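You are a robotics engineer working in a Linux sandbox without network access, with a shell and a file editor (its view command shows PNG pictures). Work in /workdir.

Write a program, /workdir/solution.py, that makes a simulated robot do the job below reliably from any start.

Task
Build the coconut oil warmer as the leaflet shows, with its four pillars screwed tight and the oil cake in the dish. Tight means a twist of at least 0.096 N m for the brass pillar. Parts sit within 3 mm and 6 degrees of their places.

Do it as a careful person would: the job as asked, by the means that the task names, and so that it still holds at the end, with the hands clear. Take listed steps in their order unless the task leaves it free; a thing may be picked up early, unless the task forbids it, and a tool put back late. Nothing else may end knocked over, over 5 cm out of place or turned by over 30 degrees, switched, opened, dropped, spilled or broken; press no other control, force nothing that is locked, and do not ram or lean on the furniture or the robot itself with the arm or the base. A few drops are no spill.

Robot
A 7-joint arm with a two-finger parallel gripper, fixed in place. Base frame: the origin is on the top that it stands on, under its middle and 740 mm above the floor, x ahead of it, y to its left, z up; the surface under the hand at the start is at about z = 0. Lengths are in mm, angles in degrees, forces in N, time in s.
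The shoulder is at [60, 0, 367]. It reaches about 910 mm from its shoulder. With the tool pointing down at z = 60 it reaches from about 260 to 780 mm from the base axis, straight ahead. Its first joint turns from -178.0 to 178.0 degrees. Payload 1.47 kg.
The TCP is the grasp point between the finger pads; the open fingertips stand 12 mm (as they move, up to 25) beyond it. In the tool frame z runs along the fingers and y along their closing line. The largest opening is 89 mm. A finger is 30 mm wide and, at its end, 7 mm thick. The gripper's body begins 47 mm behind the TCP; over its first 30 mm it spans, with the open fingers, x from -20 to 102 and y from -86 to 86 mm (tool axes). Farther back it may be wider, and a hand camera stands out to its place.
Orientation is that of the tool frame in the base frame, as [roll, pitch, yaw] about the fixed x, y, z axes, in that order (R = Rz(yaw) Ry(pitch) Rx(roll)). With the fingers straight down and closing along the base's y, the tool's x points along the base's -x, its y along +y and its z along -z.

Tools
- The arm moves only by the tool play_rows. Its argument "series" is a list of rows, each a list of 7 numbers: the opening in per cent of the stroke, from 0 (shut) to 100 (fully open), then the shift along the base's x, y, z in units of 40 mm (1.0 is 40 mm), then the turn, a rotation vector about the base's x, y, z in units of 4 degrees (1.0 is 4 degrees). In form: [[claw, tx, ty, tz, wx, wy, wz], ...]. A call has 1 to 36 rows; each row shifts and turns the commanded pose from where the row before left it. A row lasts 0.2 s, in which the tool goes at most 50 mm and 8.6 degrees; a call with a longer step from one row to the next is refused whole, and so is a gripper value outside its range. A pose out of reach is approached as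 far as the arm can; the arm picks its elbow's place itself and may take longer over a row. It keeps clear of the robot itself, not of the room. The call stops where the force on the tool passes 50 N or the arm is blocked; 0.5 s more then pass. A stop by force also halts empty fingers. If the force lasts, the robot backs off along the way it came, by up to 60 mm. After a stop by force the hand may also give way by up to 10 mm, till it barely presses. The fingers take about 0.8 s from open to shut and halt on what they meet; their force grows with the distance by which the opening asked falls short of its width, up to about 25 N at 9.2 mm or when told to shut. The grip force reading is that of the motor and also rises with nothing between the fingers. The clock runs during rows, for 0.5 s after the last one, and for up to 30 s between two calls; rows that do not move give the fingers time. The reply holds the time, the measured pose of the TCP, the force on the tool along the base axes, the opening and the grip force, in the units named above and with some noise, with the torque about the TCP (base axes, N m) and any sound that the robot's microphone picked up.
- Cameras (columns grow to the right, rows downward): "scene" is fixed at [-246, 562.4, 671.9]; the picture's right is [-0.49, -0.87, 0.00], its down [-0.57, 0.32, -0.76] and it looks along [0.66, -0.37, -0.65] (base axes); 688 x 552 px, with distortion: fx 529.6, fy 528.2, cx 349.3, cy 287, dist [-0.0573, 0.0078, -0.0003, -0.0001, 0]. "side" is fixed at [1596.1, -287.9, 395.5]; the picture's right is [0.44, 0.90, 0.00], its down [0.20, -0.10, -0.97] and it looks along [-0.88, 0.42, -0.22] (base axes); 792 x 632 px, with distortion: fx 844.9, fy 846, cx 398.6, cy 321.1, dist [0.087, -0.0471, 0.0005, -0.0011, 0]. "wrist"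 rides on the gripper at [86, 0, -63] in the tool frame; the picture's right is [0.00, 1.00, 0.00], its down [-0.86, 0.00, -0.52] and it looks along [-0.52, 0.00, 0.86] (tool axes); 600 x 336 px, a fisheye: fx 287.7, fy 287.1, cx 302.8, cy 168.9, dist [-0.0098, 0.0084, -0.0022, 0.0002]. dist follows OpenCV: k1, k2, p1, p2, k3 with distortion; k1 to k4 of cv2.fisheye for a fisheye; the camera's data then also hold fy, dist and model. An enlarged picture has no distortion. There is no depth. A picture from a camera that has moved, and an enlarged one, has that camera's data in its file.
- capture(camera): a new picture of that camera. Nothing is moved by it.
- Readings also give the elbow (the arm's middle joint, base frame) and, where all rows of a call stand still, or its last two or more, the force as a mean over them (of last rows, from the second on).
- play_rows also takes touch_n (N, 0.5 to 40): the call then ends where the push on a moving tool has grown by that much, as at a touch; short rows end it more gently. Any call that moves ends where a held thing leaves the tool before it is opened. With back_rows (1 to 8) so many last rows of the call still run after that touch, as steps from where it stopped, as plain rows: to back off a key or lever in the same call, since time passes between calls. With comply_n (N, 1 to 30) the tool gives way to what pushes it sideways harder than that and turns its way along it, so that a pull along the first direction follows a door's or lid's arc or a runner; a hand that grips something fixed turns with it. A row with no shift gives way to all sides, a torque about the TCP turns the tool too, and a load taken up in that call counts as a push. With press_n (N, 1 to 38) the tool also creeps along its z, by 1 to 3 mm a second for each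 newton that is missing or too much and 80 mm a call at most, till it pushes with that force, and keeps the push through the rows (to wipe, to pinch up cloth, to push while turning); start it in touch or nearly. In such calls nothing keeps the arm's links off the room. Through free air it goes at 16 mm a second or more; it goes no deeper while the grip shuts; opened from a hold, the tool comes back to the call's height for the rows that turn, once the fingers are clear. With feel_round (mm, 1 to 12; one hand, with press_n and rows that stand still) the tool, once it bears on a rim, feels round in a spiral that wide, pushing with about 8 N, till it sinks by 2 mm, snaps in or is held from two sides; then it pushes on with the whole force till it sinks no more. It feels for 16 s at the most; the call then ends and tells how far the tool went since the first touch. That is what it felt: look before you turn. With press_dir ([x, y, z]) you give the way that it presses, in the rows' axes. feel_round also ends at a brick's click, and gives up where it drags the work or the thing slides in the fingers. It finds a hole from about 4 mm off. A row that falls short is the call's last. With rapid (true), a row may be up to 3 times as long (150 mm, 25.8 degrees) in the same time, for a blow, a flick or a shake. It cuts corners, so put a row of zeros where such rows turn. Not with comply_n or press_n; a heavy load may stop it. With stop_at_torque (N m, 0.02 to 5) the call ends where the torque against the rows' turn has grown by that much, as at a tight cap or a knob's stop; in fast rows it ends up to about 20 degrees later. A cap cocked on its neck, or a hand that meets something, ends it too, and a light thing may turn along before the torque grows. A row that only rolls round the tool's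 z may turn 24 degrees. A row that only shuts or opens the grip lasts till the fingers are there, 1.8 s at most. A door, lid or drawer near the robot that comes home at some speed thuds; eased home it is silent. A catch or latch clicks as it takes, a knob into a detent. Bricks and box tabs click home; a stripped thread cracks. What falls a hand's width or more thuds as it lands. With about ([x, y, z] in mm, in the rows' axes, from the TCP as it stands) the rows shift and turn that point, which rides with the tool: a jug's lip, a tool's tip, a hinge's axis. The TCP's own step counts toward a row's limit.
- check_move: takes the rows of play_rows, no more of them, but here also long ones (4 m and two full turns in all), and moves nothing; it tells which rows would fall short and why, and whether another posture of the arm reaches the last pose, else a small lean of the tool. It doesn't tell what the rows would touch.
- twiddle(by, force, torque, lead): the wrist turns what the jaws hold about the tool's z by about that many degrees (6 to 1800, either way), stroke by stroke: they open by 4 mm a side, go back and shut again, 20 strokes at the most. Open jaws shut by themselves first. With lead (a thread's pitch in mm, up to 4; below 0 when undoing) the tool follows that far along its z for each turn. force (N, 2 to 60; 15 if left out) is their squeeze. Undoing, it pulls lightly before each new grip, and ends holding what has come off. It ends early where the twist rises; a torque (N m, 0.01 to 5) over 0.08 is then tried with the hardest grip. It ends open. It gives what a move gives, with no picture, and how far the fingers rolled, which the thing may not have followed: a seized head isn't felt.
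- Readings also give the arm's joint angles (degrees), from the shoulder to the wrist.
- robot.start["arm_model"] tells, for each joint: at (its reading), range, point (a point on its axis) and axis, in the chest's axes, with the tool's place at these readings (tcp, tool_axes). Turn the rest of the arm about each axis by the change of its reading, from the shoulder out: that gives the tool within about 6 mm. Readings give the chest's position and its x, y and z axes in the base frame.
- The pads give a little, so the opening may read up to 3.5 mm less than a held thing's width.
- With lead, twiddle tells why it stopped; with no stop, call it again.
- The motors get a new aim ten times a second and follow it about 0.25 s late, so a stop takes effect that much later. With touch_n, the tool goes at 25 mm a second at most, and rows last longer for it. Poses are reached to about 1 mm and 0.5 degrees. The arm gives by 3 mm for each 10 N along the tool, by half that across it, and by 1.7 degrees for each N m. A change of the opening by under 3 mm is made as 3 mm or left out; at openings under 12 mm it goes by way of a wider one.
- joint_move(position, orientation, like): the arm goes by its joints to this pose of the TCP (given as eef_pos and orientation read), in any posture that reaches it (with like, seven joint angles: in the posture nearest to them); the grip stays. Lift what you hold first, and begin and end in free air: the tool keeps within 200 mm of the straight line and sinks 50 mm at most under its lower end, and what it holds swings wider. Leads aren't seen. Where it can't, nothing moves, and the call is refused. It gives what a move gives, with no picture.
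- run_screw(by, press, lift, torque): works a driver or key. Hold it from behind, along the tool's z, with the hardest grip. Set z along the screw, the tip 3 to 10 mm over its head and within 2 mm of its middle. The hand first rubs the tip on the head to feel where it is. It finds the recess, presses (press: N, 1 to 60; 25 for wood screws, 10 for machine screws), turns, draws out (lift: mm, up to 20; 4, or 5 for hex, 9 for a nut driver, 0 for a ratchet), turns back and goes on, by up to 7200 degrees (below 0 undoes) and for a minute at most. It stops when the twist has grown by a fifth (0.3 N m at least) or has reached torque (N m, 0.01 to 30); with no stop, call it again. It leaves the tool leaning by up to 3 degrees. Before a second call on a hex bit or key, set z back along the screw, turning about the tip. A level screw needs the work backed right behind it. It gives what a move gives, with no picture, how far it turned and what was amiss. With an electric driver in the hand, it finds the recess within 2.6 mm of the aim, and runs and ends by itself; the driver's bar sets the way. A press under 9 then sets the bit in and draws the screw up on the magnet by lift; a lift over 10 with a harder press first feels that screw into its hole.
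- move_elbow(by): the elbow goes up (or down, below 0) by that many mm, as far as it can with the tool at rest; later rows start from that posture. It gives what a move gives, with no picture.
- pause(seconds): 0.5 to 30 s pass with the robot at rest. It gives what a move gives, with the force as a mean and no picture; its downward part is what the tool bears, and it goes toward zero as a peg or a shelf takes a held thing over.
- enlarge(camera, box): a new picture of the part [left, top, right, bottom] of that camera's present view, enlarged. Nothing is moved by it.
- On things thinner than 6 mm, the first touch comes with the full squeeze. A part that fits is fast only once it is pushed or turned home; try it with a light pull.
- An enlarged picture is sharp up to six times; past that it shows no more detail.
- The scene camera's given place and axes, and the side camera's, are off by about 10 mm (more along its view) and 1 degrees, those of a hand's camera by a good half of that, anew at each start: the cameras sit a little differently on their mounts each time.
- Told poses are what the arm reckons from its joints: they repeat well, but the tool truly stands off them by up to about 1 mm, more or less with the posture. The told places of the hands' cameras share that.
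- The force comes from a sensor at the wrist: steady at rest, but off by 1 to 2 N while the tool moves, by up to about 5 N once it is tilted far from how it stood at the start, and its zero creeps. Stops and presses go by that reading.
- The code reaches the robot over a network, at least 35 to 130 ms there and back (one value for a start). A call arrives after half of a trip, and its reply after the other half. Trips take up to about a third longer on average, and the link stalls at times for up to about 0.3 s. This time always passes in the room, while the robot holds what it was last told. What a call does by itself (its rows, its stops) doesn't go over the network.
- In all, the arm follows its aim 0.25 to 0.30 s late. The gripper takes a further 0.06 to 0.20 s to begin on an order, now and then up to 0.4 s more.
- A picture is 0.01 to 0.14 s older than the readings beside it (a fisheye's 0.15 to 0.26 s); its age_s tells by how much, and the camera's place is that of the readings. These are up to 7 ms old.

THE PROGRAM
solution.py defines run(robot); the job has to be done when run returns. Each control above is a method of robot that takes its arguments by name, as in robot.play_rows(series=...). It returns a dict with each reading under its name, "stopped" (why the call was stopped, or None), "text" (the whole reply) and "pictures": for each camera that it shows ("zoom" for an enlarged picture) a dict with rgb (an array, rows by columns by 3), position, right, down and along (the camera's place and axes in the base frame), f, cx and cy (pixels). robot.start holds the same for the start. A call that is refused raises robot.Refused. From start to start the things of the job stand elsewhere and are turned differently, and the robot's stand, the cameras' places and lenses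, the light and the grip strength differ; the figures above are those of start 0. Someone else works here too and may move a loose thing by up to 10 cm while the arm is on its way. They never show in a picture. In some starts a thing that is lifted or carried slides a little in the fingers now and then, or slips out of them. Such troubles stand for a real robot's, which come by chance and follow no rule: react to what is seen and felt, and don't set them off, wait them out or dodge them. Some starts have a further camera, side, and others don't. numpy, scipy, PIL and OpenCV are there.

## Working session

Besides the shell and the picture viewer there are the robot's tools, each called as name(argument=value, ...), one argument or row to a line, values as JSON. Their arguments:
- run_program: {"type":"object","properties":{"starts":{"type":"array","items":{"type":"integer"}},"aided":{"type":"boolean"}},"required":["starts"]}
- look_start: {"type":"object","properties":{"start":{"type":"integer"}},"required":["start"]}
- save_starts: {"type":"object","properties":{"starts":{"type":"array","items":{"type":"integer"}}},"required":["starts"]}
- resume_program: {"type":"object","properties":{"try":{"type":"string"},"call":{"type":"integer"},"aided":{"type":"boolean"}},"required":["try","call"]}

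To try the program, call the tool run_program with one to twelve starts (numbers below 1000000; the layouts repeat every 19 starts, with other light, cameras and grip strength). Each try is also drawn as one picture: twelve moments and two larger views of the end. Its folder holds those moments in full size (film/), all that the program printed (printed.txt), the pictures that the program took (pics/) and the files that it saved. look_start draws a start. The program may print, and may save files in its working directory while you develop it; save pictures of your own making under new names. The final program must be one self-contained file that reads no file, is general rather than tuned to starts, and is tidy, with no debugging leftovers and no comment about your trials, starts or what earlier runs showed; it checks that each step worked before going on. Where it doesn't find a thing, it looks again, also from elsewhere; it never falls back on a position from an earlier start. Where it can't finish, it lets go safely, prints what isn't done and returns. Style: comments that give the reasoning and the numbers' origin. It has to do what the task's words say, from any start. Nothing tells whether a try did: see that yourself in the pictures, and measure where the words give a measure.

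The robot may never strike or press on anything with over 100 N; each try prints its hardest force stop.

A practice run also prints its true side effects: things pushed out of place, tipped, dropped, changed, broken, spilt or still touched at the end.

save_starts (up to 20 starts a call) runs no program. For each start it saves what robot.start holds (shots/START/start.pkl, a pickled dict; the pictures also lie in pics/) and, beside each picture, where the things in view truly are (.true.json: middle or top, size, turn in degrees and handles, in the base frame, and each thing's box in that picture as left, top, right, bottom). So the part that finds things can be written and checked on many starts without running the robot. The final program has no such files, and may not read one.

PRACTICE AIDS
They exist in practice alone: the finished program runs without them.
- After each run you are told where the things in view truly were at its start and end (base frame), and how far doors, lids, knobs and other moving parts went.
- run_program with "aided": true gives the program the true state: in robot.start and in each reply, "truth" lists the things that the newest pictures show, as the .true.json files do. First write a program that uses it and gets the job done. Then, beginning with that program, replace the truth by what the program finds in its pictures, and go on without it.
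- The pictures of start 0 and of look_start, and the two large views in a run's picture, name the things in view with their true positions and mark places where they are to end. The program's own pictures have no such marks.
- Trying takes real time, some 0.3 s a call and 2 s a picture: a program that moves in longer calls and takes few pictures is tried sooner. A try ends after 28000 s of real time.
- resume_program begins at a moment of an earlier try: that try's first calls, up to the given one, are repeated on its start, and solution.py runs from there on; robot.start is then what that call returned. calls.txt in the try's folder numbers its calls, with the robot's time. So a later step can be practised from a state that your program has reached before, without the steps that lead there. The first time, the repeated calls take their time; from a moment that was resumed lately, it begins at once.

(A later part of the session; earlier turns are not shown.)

```bash
cd /workdir/dev; cat p1.py p2.py
```

```text
"""Builds the coconut oil warmer, guided by the wrist camera and the wrist's force sensor.

Every part is described by a few upright solids. The same solids give the edges that are
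fitted to enlarged pictures, tell what hides what, and keep the hand clear of things.
The parts fit with about 1 mm of play, so the camera's mount is first measured on the
slate, and each part is looked at before it is gripped, in the fingers and once let go.

Lengths are in mm and angles in degrees. A pose is a 4 x 4 matrix in the base frame.
"""
import contextlib
import heapq
import itertools

import cv2
import numpy as np
from scipy.optimize import least_squares
from scipy.sparse.csgraph import dijkstra
from scipy.spatial.transform import Rotation


class Trouble(Exception):
    """A step went wrong in a way that a new attempt may mend."""


# ------------------------------------------------------------------------------ poses

UP = np.array([0.0, 0.0, 1.0])
inverse = np.linalg.inv


def shift(x=0.0, y=0.0, z=0.0):
    pose = np.eye(4)
    pose[:3, 3] = x, y, z
    return pose


def turn(x=0.0, y=0.0, z=0.0):
    """The pose that turns by this rotation vector."""
    pose = np.eye(4)
    pose[:3, :3] = cv2.Rodrigues(np.radians([float(x), float(y), float(z)]))[0]
    return pose


def nudge(change):
    """Three shifts and a rotation vector as a pose."""
    return shift(*change[:3]) @ turn(*change[3:])


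def turn_between(start, end):
    return Rotation.from_matrix(end[:3, :3] @ start[:3, :3].T).as_rotvec(degrees=True)


def apart(one, other):
    return np.linalg.norm(one[:3, 3] - other[:3, 3])


def alike(one, other, distance, angle):
    return apart(one, other) < distance and np.linalg.norm(turn_between(one, other)) < angle


def carry(pose, points):
    return points @ pose[:3, :3].T + pose[:3, 3]


def heading(vector):
    return np.degrees(np.arctan2(vector[1], vector[0]))


def toward(angle):
    return np.array([np.cos(np.radians(angle)), np.sin(np.radians(angle)), 0.0])


def wrap(angle):
    return (angle + 180) % 360 - 180


def lean(pose):
    """How far a part's axis is from upright."""
    return np.degrees(np.arccos(np.clip(pose[2, 2], -1, 1)))


def level(pose):
    """Whether a part is taken to rest flat: on its foot, its side or its head."""
    return abs((lean(pose) + 45) % 90 - 45) < 0.01


def lying(pose):
    return 45 < lean(pose) < 135


def ramp(value, low, high):
    return np.clip((value - low) / (high - low), 0, 1)


# ------------------------------------------------------------------------------ parts

class Solid:
    """An upright prism between two heights, with round holes (x, y, radius) through it.

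    `size` is a radius or the two half lengths of an oblong. A solid that is not `sharp`
    only stands for a volume: no edges of it are looked for. A `rim` shows all round.
    """

    def __init__(self, size, low, high, at=(0, 0), bore=0, holes=(), sharp=True, rim=False):
        self.size, self.low, self.high, self.sharp, self.rim = size, low, high, sharp, rim
        self.at = np.array(at, float)
        self.holes = [(*at, bore)] if bore else holes
        self.radius = np.linalg.norm(size)

    def footprint(self, points):
        """Signed distance from the ground plan, holes left aside."""
        x, y = points[..., 0] - self.at[0], points[..., 1] - self.at[1]
        if np.isscalar(self.size):
            return np.hypot(x, y) - self.size
        return self._meet(np.abs(x) - self.size[0], np.abs(y) - self.size[1])

    def distance(self, points):
        side = self.footprint(points)
        for x, y, radius in self.holes:
            side = np.maximum(side, radius - np.hypot(points[..., 0] - x, points[..., 1] - y))
        height = points[..., 2]
        return self._meet(side, np.maximum(self.low - height, height - self.high))

    @staticmethod
    def _meet(a, b):
        return np.hypot(np.maximum(a, 0), np.maximum(b, 0)) + np.minimum(np.maximum(a, b), 0)

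    def _walls(self):
        """Points round the ground plan and its holes, each with its outward normal."""
        circles = [(x, y, radius, -1) for x, y, radius in self.holes]
        if np.isscalar(self.size):
            circles.append((*self.at, self.size, 1))
        else:
            for axis, side in itertools.product((0, 1), (1, -1)):
                normal, run = side * np.eye(2)[axis], np.eye(2)[1 - axis] * self.size
                steps = np.linspace(-0.94, 0.94, int(run.sum() / 2.5))[:, None]
                yield self.at + normal * self.size + steps * run, np.tile(normal, (len(steps), 1))
        for x, y, radius, side in circles:
            angles = np.linspace(0, 2 * np.pi, int(8 + 2.2 * radius), endpoint=False)
            spokes = np.column_stack([np.cos(angles), np.sin(angles)])
            yield [x, y] + radius * spokes, side * spokes

    def skin(self):
        """Points all over the outer wall, no more than 10 mm apart."""
        ring = np.vstack([points for points, _ in self._walls()])[::2]
        heights = np.linspace(self.low, self.high, int((self.high - self.low) / 10) + 2)
        return np.vstack([np.column_stack([ring, np.full(len(ring), z)]) for z in heights])

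    def contour(self, eye):
        """Points and tangents of the edges where the surface turns away from the eye.

        Edges between two faces in sight are left out, since chamfers blur them.
        """
        points, normals = (np.vstack(part) for part in zip(*self._walls()))
        facing = ((eye[:2] - points) * normals).sum(1) > 0
        tangents = np.column_stack([-normals[:, 1], normals[:, 0], np.zeros(len(points))])
        for height, cap_seen in ((self.high, eye[2] > self.high), (self.low, eye[2] < self.low)):
            keep = (facing != cap_seen) | (self.rim and cap_seen)
            yield np.column_stack([points[keep], np.full(keep.sum(), height)]), tangents[keep]
        away = np.linalg.norm(eye[:2] - self.at)
        if np.isscalar(self.size) and away > 2 * self.size and self.high - self.low > 5:
            heights = np.linspace(self.low + 1.5, self.high - 1, max(6, int(self.high - self.low) // 4))[:, None]
            spread = np.degrees(np.arccos(self.size / away))
            for side in (spread, -spread):
                foot = [*self.at, 0] + self.size * toward(heading(eye[:2] - self.at) + side)
                yield foot + heights * [0, 0, 1], np.tile([0.0, 0, 1], (len(heights), 1))


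# The parts' sizes, as measured in calibrated close-ups. A part's origin is the middle of
# its underside, except that the slate's is on the table and its x points at the sockets.
SLATE_TOP = 20.0
RING = (-28, 0)
CORNERS = [(46, 46), (46, -46), (-46, -46), (-46, 46)]
STUDS = [(RING[0] + x, y) for x, y in CORNERS]
SOCKETS = {"dipper": (80, -34), "brush": (80, 34)}      # as the leaflet's last picture shows
RACK_PLACES = [("pillar", -56, -28), ("pillar", 0, -28), ("pillar", 56, -28),
               ("pillar", -56, 28), ("brush", 0, 28), ("dipper", 56, 28)]
RACK_FLOOR = 5.0
REST_TOP = 12.0
SHAPES = {
    "slate": [Solid((105, 75), 3, 19), Solid((102, 72), 10, SLATE_TOP, sharp=False),
              Solid(24.8, SLATE_TOP, 24, RING, bore=22.8)]
    + [Solid(3, SLATE_TOP, 28.8, at) for at in STUDS]
    + [Solid(10.5, SLATE_TOP, 46, at, bore=7.5) for at in SOCKETS.values()],
    "rack": [Solid((80, 50), 0, 22)],
    # The plate lies on two strips, which may run along either of its sides.
    "rest": [Solid(size, 0, REST_TOP - 0.5, at, sharp=False) for side in (33, -33)
             for size, at in (((5, 64), (side, 0)), ((64, 5), (0, side)))],
    "pillar": [Solid(9, 0.4, 77.6), Solid(4, 78, 87.5), Solid(2.6, 87.5, 89, sharp=False)],
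    "cup": [Solid(21.7, 1, 14, bore=20, rim=True), Solid(21, 0, 6, sharp=False)],
    "tealight": [Solid(18.3, 0.3, 17), Solid(17.7, 18, 18, rim=True)],
    "chimney": [Solid(29, 0, 56, bore=25.8, rim=True)],
    "plate": [Solid((59, 59), 0.7, 7.3, holes=[(0, 0, 23.2)] + [(*at, 4.8) for at in CORNERS])],
    "dish": [Solid(28.9, 11.7, 41.7, bore=24.9), Solid(22, 0, 10, sharp=False),
             Solid(28, 10.5, 14, sharp=False)],
    "cake": [Solid(19.9, 2.2, 17.2), Solid(18, 0, 2, sharp=False)],
    "lid": [Solid(24, 0, 5, sharp=False), Solid(28.9, 6, 8.8), Solid(18, 8, 11, sharp=False),
            Solid(8, 14, 28)],
    "dipper": [Solid(6.5, 0, 87), Solid(10.4, 87.8, 112.2), Solid(6, 84, 115, sharp=False)],
    "brush": [Solid(6.9, 0, 84.5), Solid(6.2, 84.5, 100.5), Solid(7.8, 102, 118, sharp=False),
              Solid(4, 127.5, 128)],
    # The leaflet's frame lies in its leaning sheet: y runs up it, and its easel is below z = 0.
    "leaflet": [Solid((210, 153), 0, 0, (0, 153), rim=True),
                Solid((210, 153), -170, 0, (0, 153), sharp=False)],
    # The robot's own stand: the platform, the drum under it, the pole and the first link.
    "stand": [Solid((134, 174), 68, 102, (5, 43), sharp=False), Solid(130, 0, 68, sharp=False),
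              Solid(34, 100, 1500, (-100, 180), sharp=False),
              Solid(68, 100, 430, (60, 0), sharp=False)],
}
LEAFLET_LEAN = 30.0
REVERSIBLE = ("chimney", "cake")        # alike at both ends


class Thing:
    """A shape and its pose. What stands on another thing, or is held, moves with it."""

    def __init__(self, kind, pose=None, on=None):
        self.kind, self.on, self.local = kind, on, pose
        self.last_seen, self.likely = None, []      # where to look for it, should it get lost
        self.solids = SHAPES.get(kind, [])
        self.radius = max([np.linalg.norm(s.at) + s.radius for s in self.solids], default=0)
        self.height = max([s.high for s in self.solids], default=0)
        self.round = all(np.isscalar(solid.size) for solid in self.solids)

    @property
    def pose(self):
        """None while it isn't known where the thing is."""
        if self.on is None or self.local is None:
            return self.local
        return None if self.on.pose is None else self.on.pose @ self.local

    def put(self, pose, on=None):
        self.on = on
        self.local = pose if on is None else inverse(on.pose) @ pose

    def lose(self):
        self.last_seen = self.middle()
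        self.put(None)

    def rides(self, other):
        return self is other or (self.on is not None and self.on.rides(other))

    def middle(self):
        return carry(self.pose, np.array([0, 0, self.height / 2]))

    def skin(self):
        return np.vstack([solid.skin() for solid in self.solids])

    def balls(self, pose, radius):
        """Its skin at a pose as rows of x, y, z and radius, to be kept clear along with the hand."""
        skin = carry(pose, self.skin()[::2])
        return np.column_stack([skin, np.full(len(skin), radius)])

    def end_for_end(self):
        return self.pose @ shift(z=self.height) @ turn(x=180)

    def freedom(self, margin):
        """The reach and pivot for a fit. One picture tells depth poorly, so what is level stays so."""
        if level(self.pose):
            yaw = 8 if lying(self.pose) else 5 * (not self.round)
            return [margin, margin, 0, 0, 0, yaw], shift(*self.middle())
        return [6, 6, 6, 10, 10, 5 * (not self.round)], self.pose @ shift(z=self.height / 2)


def clearance(things, points, limit=60.0):
    """Each point's distance from the nearest of the things, up to a limit."""
    nearest = np.full(points.shape[:-1], limit)
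    for thing in things:
        local = carry(inverse(thing.pose), points)
        near = np.hypot(local[..., 0], local[..., 1]) < thing.radius + limit
        near &= local[..., 2] < thing.height + limit
        if thing.solids and near.any():
            distances = np.min([solid.distance(local[near]) for solid in thing.solids], 0)
            nearest[near] = np.minimum(nearest[near], distances)
    return nearest


# ------------------------------------------------------------------------------ the hand

OPEN = 88.8
CAMERA = shift(86.3, 0, -63.5) @ turn(y=-31.16) @ turn(z=90)      # as told, in the tool frame


def crank_angle(opening):
    """The fingers ride on 55 mm cranks, which stand straight at an opening of 17.9 mm."""
    return np.arcsin((opening / 2 - 8.94) / 55)


def fingertip(opening):
    """How far the fingertips stand beyond the TCP: 12 mm when open, 25 at the most."""
    return 55 * np.cos(crank_angle(opening)) - 30


def hand_balls(opening):
    """The hand as rows of x, y, z and radius in the tool frame, after its pictures."""
    def block(radius, *spans):
        axes = [np.linspace(a, b, int(np.ceil(abs(b - a) / max(5, radius))) + 1) for a, b in spans]
        return [(*centre, radius) for centre in itertools.product(*axes)]

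    def rod(radius, start, end):
        count = int(np.linalg.norm(np.subtract(end, start)) / radius) + 2
        return [(*centre, radius) for centre in np.linspace(start, end, count)]

    face, tip = opening / 2, fingertip(opening)
    bend = crank_angle(opening) + np.radians(29.5)
    knuckle = (0, 35 + 50 * np.sin(bend), -90.7 + 50 * np.cos(bend))
    half = (block(2, (-13, 13), (face + 2, face + 5), (tip - 8, tip - 2))
            + block(6.5, (-9, 9), (face + 6.5, face + 6.5), (tip - 40, tip - 15))
            + block(10, (-6, 6), (face + 11, face + 11), (tip - 46, tip - 46))
            + rod(10, (0, face + 11, tip - 46), knuckle) + rod(10, knuckle, (0, 35, -90.7))
            + block(10, (-11, 11), (8, 42), (-57, -57))
            + block(20, (-9, 9), (15, 31), (-90, -90)) + block(20, (-18, 18), (14, 28), (-130, -130))
            + block(8, (-51, -43), (5, 13), (-120, -89)))
    half = np.array(half)
    middle = rod(12, (78, 0, -73), (38, 0, -128)) + [(*CAMERA[:3, 3], 19), (93, 0, -74, 20)]
    return np.vstack([half, half * [1, -1, 1, 1], middle, rod(45, (0, 0, -170), (0, 0, -260))])


# ------------------------------------------------------------------------------ pictures

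class View:
    """A wrist picture. `mount` is the correction to the camera's told pose, in its own axes."""

    def __init__(self, picture, mount, balls):
        self.picture, self.mount, self.balls = picture, mount, balls
        self.told = told_pose(picture)
        self.rgb = cv2.GaussianBlur(picture["rgb"].astype(np.float32), (0, 0), 0.9)
        self.slopes = [cv2.Sobel(self.rgb, -1, *order, scale=1 / 8) for order in ((1, 0), (0, 1))]
        # An edge must stand well out of the grain, which most of a picture consists of.
        self.slope = np.sqrt((self.slopes[0] ** 2 + self.slopes[1] ** 2).sum(2))
        self.least_slope = max(2.0, 3 * float(np.median(self.slope)))
        self._edge_distances = self._colours = None

    @property
    def eye(self):
        return (self.told @ self.mount)[:3, 3]

    def project(self, points):
        return project(self.picture, self.told @ self.mount, points)

    def inside(self, pixels):
        return ((pixels > 3) & (pixels < np.array(self.rgb.shape[1::-1]) - 4)).all(-1)

    def scale(self, point):
        """Pixels per mm at a point."""
        return self.picture["f"] / max(carry(inverse(self.told), point)[2], 30)
< truncated lines 347-434 >
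... spread)[..., None]
                table = (total + 0.05 * table) / (share + 0.05)
            red, yellow, light = np.moveaxis(tone - table, 2, 0)
            teal = ramp(-red, 0.14, 0.26)
            warm = np.maximum(ramp(red, 0.05, 0.1), ramp(yellow, 0.14, 0.26))
            grey = np.maximum(ramp(-light, 0.25, 0.4) * ramp(-yellow, -0.03, 0.03),
                              ramp(-light, 0.8, 1.0)) * (1 - teal) * (1 - warm)
            white = ramp(-yellow, 0.025, 0.06) * ramp(light, -0.25, -0.1) * (1 - teal)
            self._colours = {"teal": teal, "warm": warm, "grey": grey, "white": white,
                             "table": (1 - teal) * (1 - warm) * (1 - grey) * (1 - white),
                             "print": ramp(busy, 0.1, 0.35)}
        return self._colours

    def share(self, colour, points):
        """How much of a colour class shows at each of a grid of points: -1 to 1, 0 out of sight."""
        share = 2 * self.colours()[colour].astype(np.float32) - 1
        return cv2.remap(share, self.project(points).astype(np.float32), None, cv2.INTER_LINEAR)

    def plan(self, colour, height):
        """A colour class laid out on MAP at a height."""
        return self.share(colour, MAP + [0, 0, height])


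def told_pose(picture):
    pose = shift(*picture["position"])
    axes = np.column_stack([picture[name] for name in ("right", "down", "along")])
    pose[:3, :3] = Rotation.from_matrix(axes).as_matrix()
    return pose


def project(lens, camera, points):
    local = carry(inverse(camera), points)
    flat = local[..., :2] / np.maximum(local[..., 2:], 1e-3)
    if lens.get("model") == "fisheye":
        radius = np.linalg.norm(flat, axis=-1, keepdims=True) + 1e-9
        angle = np.arctan(radius)
        flat *= angle * np.polyval([*lens["dist"][::-1], 1], angle ** 2) / radius
    return flat * [lens["f"], lens.get("fy", lens["f"])] + [lens["cx"], lens["cy"]]


# ------------------------------------------------------------------------------ finding things

# A plan of all that the arm can reach, in cells about two pixels of a wide picture across.
CELL = 5.0
MAP = np.dstack([*np.meshgrid(np.arange(-500, 1000, CELL), np.arange(-950, 950, CELL)),
                 np.zeros((380, 300))])

# How each loose thing looks from above: its colour, the heights between which it is as
# wide as its ground plan, that ground plan, and the turn after which it repeats.
LOOKS = {"slate": ("grey", (3, 19), (105, 75), 180), "plate": ("grey", (12, 20), (59, 59), 90),
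         "rack": ("warm", (0, 22), (80, 50), 180), "cup": ("warm", (0, 14), 21.5, 0),
         "chimney": ("warm", (3, 53), 30, 0), "dish": ("teal", (12, 42), 29, 0),
         "lid": ("teal", (5, 8), 29, 0), "tealight": ("white", (16, 18), 18, 0),
         "cake": ("white", (15, 17), 20, 0)}


def mean_over(plan, solid, yaw, inner, outer):
    """For each cell, the plan's mean over a band round a solid's ground plan put there."""
    reach = int((np.linalg.norm(solid.at) + solid.radius + max(outer, 0)) / CELL) + 1
    x, y = CELL * np.mgrid[-reach:reach + 1, -reach:reach + 1][::-1]
    distance = solid.footprint(carry(turn(z=-yaw), np.dstack([x, y, 0 * x])))
    band = ((distance > inner) & (distance < outer)).astype(np.float32)
    return cv2.filter2D(plan, -1, band / band.sum(), borderType=cv2.BORDER_CONSTANT)


def candidates(view, kind, count=3):
    """Poses at which a wide picture shows a patch of the kind's colour and size on the table."""
    colour, heights, size, period = LOOKS[kind]
    # Seen aslant a thing hides the table on one side at its foot, on the other at its top.
    own = np.min([view.plan(colour, height) for height in heights], 0)
    table = np.max([view.plan("table", height) for height in heights], 0)
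    solid, yaws = Solid(size, 0, 1), np.arange(0, max(period, 1), 6)
    scores = np.array([(1 + mean_over(own, solid, yaw, -9, -1))
                       * np.maximum(mean_over(table - own, solid, yaw, 5, 20), 0) / 4
                       for yaw in yaws])
    score, best_yaw = scores.max(0), yaws[scores.argmax(0)]
    for _ in range(count):
        cell = np.unravel_index(score.argmax(), score.shape)
        if score[cell] < 0.33:
            return
        yield shift(*MAP[cell]) @ turn(z=best_yaw[cell])
        score[np.linalg.norm(MAP - MAP[cell], axis=2) < solid.radius + 15] = -1


def colour_of(part):
    """Pillars, dipper and brush, which aren't looked for one by one at first, are all warm."""
    return LOOKS.get(part.kind, ["warm"])[0]


def stray_patches(view, part, slate, others):
    """Places where a wide picture shows the part's colour, and nothing known accounts for it."""
    stray = view.plan(colour_of(part), 12) > 0.2
    stray[stray] = np.linalg.norm(MAP[stray] - view.eye * [1, 1, 0], axis=1) < 520
    cells = MAP[stray] + [0, 0, 12]
    rays = (view.eye - cells) / (view.eye[2] - 12)
    # A part may lie on the slate, so only what stands above its top counts against that.
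    stray[stray] = ~(view.hidden(cells - 8 * rays, others) | view.hidden(cells + 9 * rays, [slate]))
    _, _, sizes, centres = cv2.connectedComponentsWithStats(stray.astype(np.uint8))
    areas = sizes[:, cv2.CC_STAT_AREA] * CELL ** 2
    full = 2 * part.radius * max(part.height, 2 * part.radius)
    places = [MAP[0, 0] + [*CELL * centre, 0] for centre, area in zip(centres, areas)
              if 0.15 * full < area < 2.5 * full]
    # Patches at the limit of the search may be scraps of the floor.
    return [place for place in places if np.linalg.norm((place - view.eye)[:2]) < 440]


def resting_poses(view, wide, part, others, place, reach):
    """The poses that best match a close-up, of all in which a fallen part may lie near a place.

    At each spot and in each attitude the part is let down on what is known to be there.
    Colours are read in the wide picture, which shows enough table to judge them by.
    """
    pitch = 2.5
    span = reach + np.hypot(part.radius, part.height / 2) + pitch
    run = np.arange(-span, span + pitch, pitch)
    levels = np.arange(170.0)
    columns = np.stack(np.meshgrid(place[0] + run, place[1] + run, levels, indexing="ij"), -1)
    ground = ((clearance(others, columns, 1.0) < 0.8) * levels).max(2)
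    offsets = np.array(list(itertools.product(np.arange(-reach, reach + 1, 4.0), repeat=2)))

    # Edges of what is known speak neither for nor against a pose.
    scale = view.scale(place)
    cap, distances = 4 * scale, view.edge_distances().copy()
    explained = np.zeros(distances.shape[1:], np.uint8)
    for pixel in view.project(view.outline(others, [])[0]):
        cv2.circle(explained, np.round(pixel).astype(int), int(2.5 * scale), 1, -1)
    distances[:, explained > 0] = np.maximum(distances[:, explained > 0], 0.6 * cap)

    leans = (0, 15, 30, 50, 72, 90, 108, 130, 155, 180) if part.round else (0, 14, 30)
    attitudes = [turn(z=yaw) @ turn(y=angle) @ turn(z=spin) for angle in leans
                 for yaw in np.linspace(0, 360, int((36 if part.round else 20) * np.sin(np.radians(angle))) + 1, False)
                 for spin in ([0] if part.round else range(0, 90, 8))]
    skin, trials = part.skin() - [0, 0, part.height / 2], []
    # The spots are 4 mm apart, so a part may overlap a wall a little without lying on top of it.
    inset = skin - 3 * np.column_stack([skin[:, :2] / np.linalg.norm(skin[:, :2], axis=1, keepdims=True),
                                        2 * skin[:, 2] / part.height])
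    for attitude in attitudes:
        turned = carry(attitude, skin)
        cells = np.round((offsets[:, None] + carry(attitude, inset)[:, :2] + span) / pitch).astype(int)
        props = ground[cells[..., 0], cells[..., 1]] - turned[:, 2]
        middles = np.column_stack([place[:2] + offsets, props.max(1)])
        # To stay as it is, it needs a prop on either side of its middle.
        ahead = turned @ toward(heading(attitude[:, 2])) > 0
        unrest = np.abs(props[:, ahead].max(1) - props[:, ~ahead].max(1))
        centre = np.median(middles, 0)
        model = Thing(part.kind, shift(*centre) @ attitude @ shift(z=-part.height / 2))
        points, tangents = (array[::len(array) // 60 + 1] for array in view.outline([model], []))
        if len(points) > 15:
            costs = view.misfit(points, tangents, points + (middles - centre)[:, None], cap, distances)
            body = middles[:, None] + 0.7 * turned[::len(turned) // 30 + 1]
            costs += unrest / 50 - 0.25 * wide.share(colour_of(part), body).mean(1)
            trials.append((costs.min(), shift(*middles[costs.argmin()] - centre) @ model.pose))
    poses = []
    for _, pose in sorted(trials, key=lambda trial: trial[0]):
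        if all(apart(pose, other) > 15 or pose[:3, 2] @ other[:3, 2] < 0.93 for other in poses):
            poses.append(pose)
    return poses[:6]


def find_leaflet(views, others):
    """The leaflet's pose in wide pictures, or None.

    Trials are made wherever a leaning sheet would show print, with bare table before it.
    """
    def summed(colour, height):
        return sum(view.plan(colour, height) for view in views)

    slope = np.tan(np.radians(LEAFLET_LEAN))
    terms = [(summed("table", 0), Solid((200, 12), 0, 1, (0, -18)), 0.6),
             (summed("table", 8), Solid((200, 6), 0, 1, (0, 10)), -1.0),
             (summed("print", 300), Solid((200, 10), 0, 1, (0, 300 * slope)), -0.5),
             (1.0 * (clearance(others, MAP + [0, 0, 8]) < 0), Solid((205, 80), 0, 1, (0, 85)), -30.0)]
    for height in (40, 130, 220):
        printed = summed("print", height) - summed("table", height)
        terms.append((printed, Solid((205, 15), 0, 1, (0, height * slope)), 0.6))
        terms += [(printed, Solid((15, 15), 0, 1, (x, height * slope)), -0.15) for x in (-230, 230)]
    peaks = []
    for yaw in range(0, 360, 6):
        score = sum(weight * mean_over(plan, solid, yaw, -99, 0) for plan, solid, weight in terms)
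        peaks.append((score.max(), yaw, MAP[np.unravel_index(score.argmax(), score.shape)]))

    # An outline finds edges anywhere in the print, but only the right one has none outside it.
    along = np.linspace(0.05, 0.95, 20)
    border = np.array([(x, 306 * t, 0) for t in along for x in (-232, 232)]
                      + [(420 * t - 210, y, z) for t in along for y, z in ((328, 0), (-11, 19))])
    trials = [(18, None)]       # right poses score 25 or more, wrong ones about 10 at most
    for _, yaw, foot in sorted(peaks, key=lambda peak: -peak[0])[:10]:
        pivot = shift(*foot) @ turn(z=yaw)
        leaflet = Thing("leaflet", pivot @ turn(x=90 - LEAFLET_LEAN))
        for view in views:
            support = match(view, leaflet, [], others, [30, 30, 0, 0, 0, 5], pivot)
            outside = carry(leaflet.pose, border)
            calm = -view.share("print", outside[None])[0] * ~view.hidden(outside, others)
            trials.append((support * calm.sum(), leaflet.pose))
    return max(trials, key=lambda trial: trial[0])[1]


def match(view, thing, riders, others, reach, pivot=None):
    """Moves a thing, with what rides on it, till its edges lie on those in a picture.

    `reach` is how far it may be off: three shifts and three turns, in the axes of `pivot`
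    (its own pose if none is given). Returns the share of its edge points that are borne out.
    """
    reach, group = np.array(reach, float), [thing] + riders
    pivot = thing.pose if pivot is None else pivot
    start, scale = thing.pose, view.scale(thing.middle())

    def motion(change):
        return pivot @ nudge(change) @ inverse(pivot)

    # First a grid of poses is tried, as fine as some thousands of them allow.
    points, tangents = view.outline(group, others)
    if len(points) < 15:
        return 0.0
    thinned = slice(None, None, len(points) // 120 + 1)
    points, tangents = points[thinned], tangents[thinned]
    lever = np.radians(np.linalg.norm(points - pivot[:3, 3], axis=1).mean())
    travel, pitch = reach * [1, 1, 1, lever, lever, lever], 1.0
    while np.prod(2 * np.round(travel / pitch) + 1) > 12000:
        pitch *= 1.1
    counts = np.round(travel / pitch).astype(int)
    axes = [np.arange(-n, n + 1) * far / max(n, 1) for n, far in zip(counts, reach)]
    shifts = np.array(list(itertools.product(*axes[:3])))
    cap, trials = 1.5 * pitch * scale, []
    for angles in itertools.product(*axes[3:]):
        placed = carry(motion([0, 0, 0, *angles]), points) + (shifts @ pivot[:3, :3].T)[:, None]
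        costs = view.misfit(points, tangents, placed, cap, view.edge_distances())
        trials.append((costs.min(), [*shifts[costs.argmin()], *angles]))
    change, free = np.array(min(trials)[1]), reach > 0

    # Then the best of them is refined by least squares, in ever narrower windows.
    tolerance = max(1.3, 0.45 * scale)
    for window in (max(cap, 3 * tolerance), 2 * tolerance, 1.3 * tolerance):
        thing.put(motion(change) @ start, thing.on)
        points, tangents = view.outline(group, others)
        if len(points) < 15:
            return 0.0
        found, pixels, normals = view.snap(points, tangents, window)
        anchors = carry(inverse(motion(change)), points[found])

        def errors(values):
            change[free] = values
            misses = ((view.project(carry(motion(change), anchors)) - pixels) * normals).sum(1)
            return np.r_[misses, 0.3 * values / reach[free]]

        result = least_squares(errors, change[free], bounds=(-2 * reach[free], 2 * reach[free]),
                               loss="cauchy", f_scale=window / 4)
        misses = errors(result.x)[:len(found)]
    thing.put(motion(change) @ start, thing.on)
    return float((np.abs(misses) < tolerance).sum() / len(points))


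def measure_mount(sightings, slate):
    """The camera's mount, from pictures of the slate, each with the pose that fits it there.

    The slate lies flat and still, so one mount and one pose must explain them all.
    Returns the mount and the worst picture's median miss in mm, and sets the slate's pose.
    """
    edges = []
    for view, pose in sightings:
        slate.put(pose)
        points, tangents = view.outline([slate], [])
        found, pixels, normals = view.snap(points, tangents, 2.5)
        edges.append((view, carry(inverse(pose), points[found]), pixels, normals))
    start = shift(*pose[:2, 3]) @ turn(z=heading(pose[:, 0]))

    def misses(values):
        slate.put(start @ nudge([values[6], values[7], 0, 0, 0, values[8]]))
        for view, points, pixels, normals in edges:
            seen = project(view.picture, view.told @ nudge(values[:6]), carry(slate.pose, points))
            yield ((seen - pixels) * normals).sum(1) / view.scale(start[:3, 3])

    values = np.zeros(9)
    for loss in ("linear", "cauchy"):
        values = least_squares(lambda v: np.concatenate(list(misses(v))), values,
                               loss=loss, f_scale=0.3).x
    return nudge(values[:6]), max(np.median(np.abs(miss)) for miss in misses(values))
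```

```bash
cd /workdir/dev; sed -n 40,140p p2.py
```

```text
        # Balls within 35 mm of the lens stand for the camera itself.
        behind_hand = (near & (along > 0) & (along < lengths - 35)).any(0)
        return behind_hand | (clearance(things, marks, 1.0) < -0.1).any(0)

    def outline(self, things, others):
        """Points and tangents of those edges of the things that are in sight."""
        pieces = [(carry(thing.pose, points), tangents @ thing.pose[:3, :3].T)
                  for thing in things for solid in thing.solids if solid.sharp
                  for points, tangents in solid.contour(carry(inverse(thing.pose), self.eye))]
        points, tangents = (np.vstack(part) for part in zip(*pieces))
        keep = self.inside(self.project(points))
        keep[keep] = ~self.hidden(points[keep], things + others)
        return points[keep], tangents[keep]

    def normals(self, points, tangents):
        run = self.project(points + 0.1 * tangents) - self.project(points)
        return run[:, ::-1] * [1, -1] / (np.linalg.norm(run, axis=1, keepdims=True) + 1e-9)

    def edge_distances(self):
        """For eight directions, each pixel's distance from an edge with that normal."""
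        if self._edge_distances is None:
            channel = (self.slopes[0] ** 2 + self.slopes[1] ** 2).argmax(2)[..., None]
            dx, dy = (np.take_along_axis(slope, channel, 2)[..., 0] for slope in self.slopes)
            edges = cv2.Canny((16 * dx).astype(np.int16), (16 * dy).astype(np.int16),
                              10 * self.least_slope, 16 * self.least_slope, L2gradient=True) > 0
            angle = np.arctan2(dy, dx)
            masks = [edges & (np.abs(np.sin(angle - k * np.pi / 8)) < 0.36) for k in range(8)]
            self._edge_distances = np.array([
                cv2.distanceTransform((~mask).astype(np.uint8), cv2.DIST_L2, 3) for mask in masks])
        return self._edge_distances

    def misfit(self, points, tangents, placed, cap, distances):
        """For each placing of an outline, its mean distance from like edges, as a share of `cap`."""
        normals = self.normals(points, tangents)
        bins = np.round(np.arctan2(normals[:, 1], normals[:, 0]) / (np.pi / 8)).astype(int) % 8
        pixels = self.project(placed)
        seen = self.inside(pixels)
        column, row = np.moveaxis(np.round(pixels * seen[..., None]).astype(int), 2, 0)
        return np.where(seen, np.minimum(distances[bins, row, column] / cap, 1), 1).mean(1)

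    def snap(self, points, tangents, window):
        """Finds for each point the edge across its tangent, up to `window` pixels off.

        Returns the indices of the points that have one, the edges' pixels and the normals.
        """
        pixels, normals = self.project(points), self.normals(points, tangents)
        steps = np.arange(-window - 0.5, window + 0.6, 0.5)
        grid = (pixels[:, None] + steps[:, None] * normals[:, None]).astype(np.float32)
        dx, dy = (cv2.remap(slope, grid, None, cv2.INTER_CUBIC) for slope in self.slopes)
        nx, ny = normals[:, 0, None, None], normals[:, 1, None, None]
        across = np.linalg.norm(dx * nx + dy * ny, axis=2)
        aslant = np.linalg.norm(dx * ny - dy * nx, axis=2)[:, 1:-1]
        before, here, after = across[:, :-2], across[:, 1:-1], across[:, 2:]
        peak = (here > before) & (here >= after) & (here > self.least_slope) & (here > 2 * aslant)
        merit = peak * np.sqrt(here) * np.exp(-(steps[1:-1] / window) ** 2)
        found = np.flatnonzero(peak.any(1))
        best = found, merit[found].argmax(1)
        vertex = 0.25 * (before[best] - after[best]) / (before[best] - 2 * here[best] + after[best])
        offsets = steps[1:-1][best[1]] + vertex
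        return found, pixels[found] + offsets[:, None] * normals[found], normals[found]

    def colours(self):
        """Sorts the pixels into soft classes.

        Light and colour cast differ, so colours are logarithms of ratios, taken against the
        cream table nearby. Against it teal has 0.3 to 0.6 less red, brass, wood and amber
        0.1 to 0.9 more red or less blue, and white and grey things about 0.1 more blue.
        """
        if self._colours is None:
            log = np.log(self.rgb + 8)
            tone = np.dstack([log[..., 0] - log[..., 1], log[..., 1] - log[..., 2], log.mean(2)])
            busy = cv2.GaussianBlur(ramp(self.slope, 6, 14), (0, 0), 4)
            cream = (np.abs(tone - [0.03, 0.2, 5.3]) < [0.1, 0.16, 0.7]).all(2) & (busy < 0.03)
            table = np.median(tone[cream], 0) if cream.any() else tone.mean((0, 1))
            for spread in (40, 20):
                bare = (np.abs(tone - table) < [0.05, 0.06, 0.5]).all(2) & (busy < 0.03)
                total = cv2.GaussianBlur(tone * bare[..., None], (0, 0), spread)
                share = cv2.GaussianBlur(bare.astype(np.float32), (0, 0), spread)[..., None]
                table = (total + 0.05 * table) / (share + 0.05)
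            red, yellow, light = np.moveaxis(tone - table, 2, 0)
            teal = ramp(-red, 0.14, 0.26)
            warm = np.maximum(ramp(red, 0.05, 0.1), ramp(yellow, 0.14, 0.26))
            grey = np.maximum(ramp(-light, 0.25, 0.4) * ramp(-yellow, -0.03, 0.03),
                              ramp(-light, 0.8, 1.0)) * (1 - teal) * (1 - warm)
            white = ramp(-yellow, 0.025, 0.06) * ramp(light, -0.25, -0.1) * (1 - teal)
            self._colours = {"teal": teal, "warm": warm, "grey": grey, "white": white,
                             "table": (1 - teal) * (1 - warm) * (1 - grey) * (1 - white),
                             "print": ramp(busy, 0.1, 0.35)}
        return self._colours

    def share(self, colour, points):
        """How much of a colour class shows at each of a grid of points: -1 to 1, 0 out of sight."""
        share = 2 * self.colours()[colour].astype(np.float32) - 1
        return cv2.remap(share, self.project(points).astype(np.float32), None, cv2.INTER_LINEAR)

    def plan(self, colour, height):
        """A colour class laid out on MAP at a height."""
        return self.share(colour, MAP + [0, 0, height])


def told_pose(picture):
```

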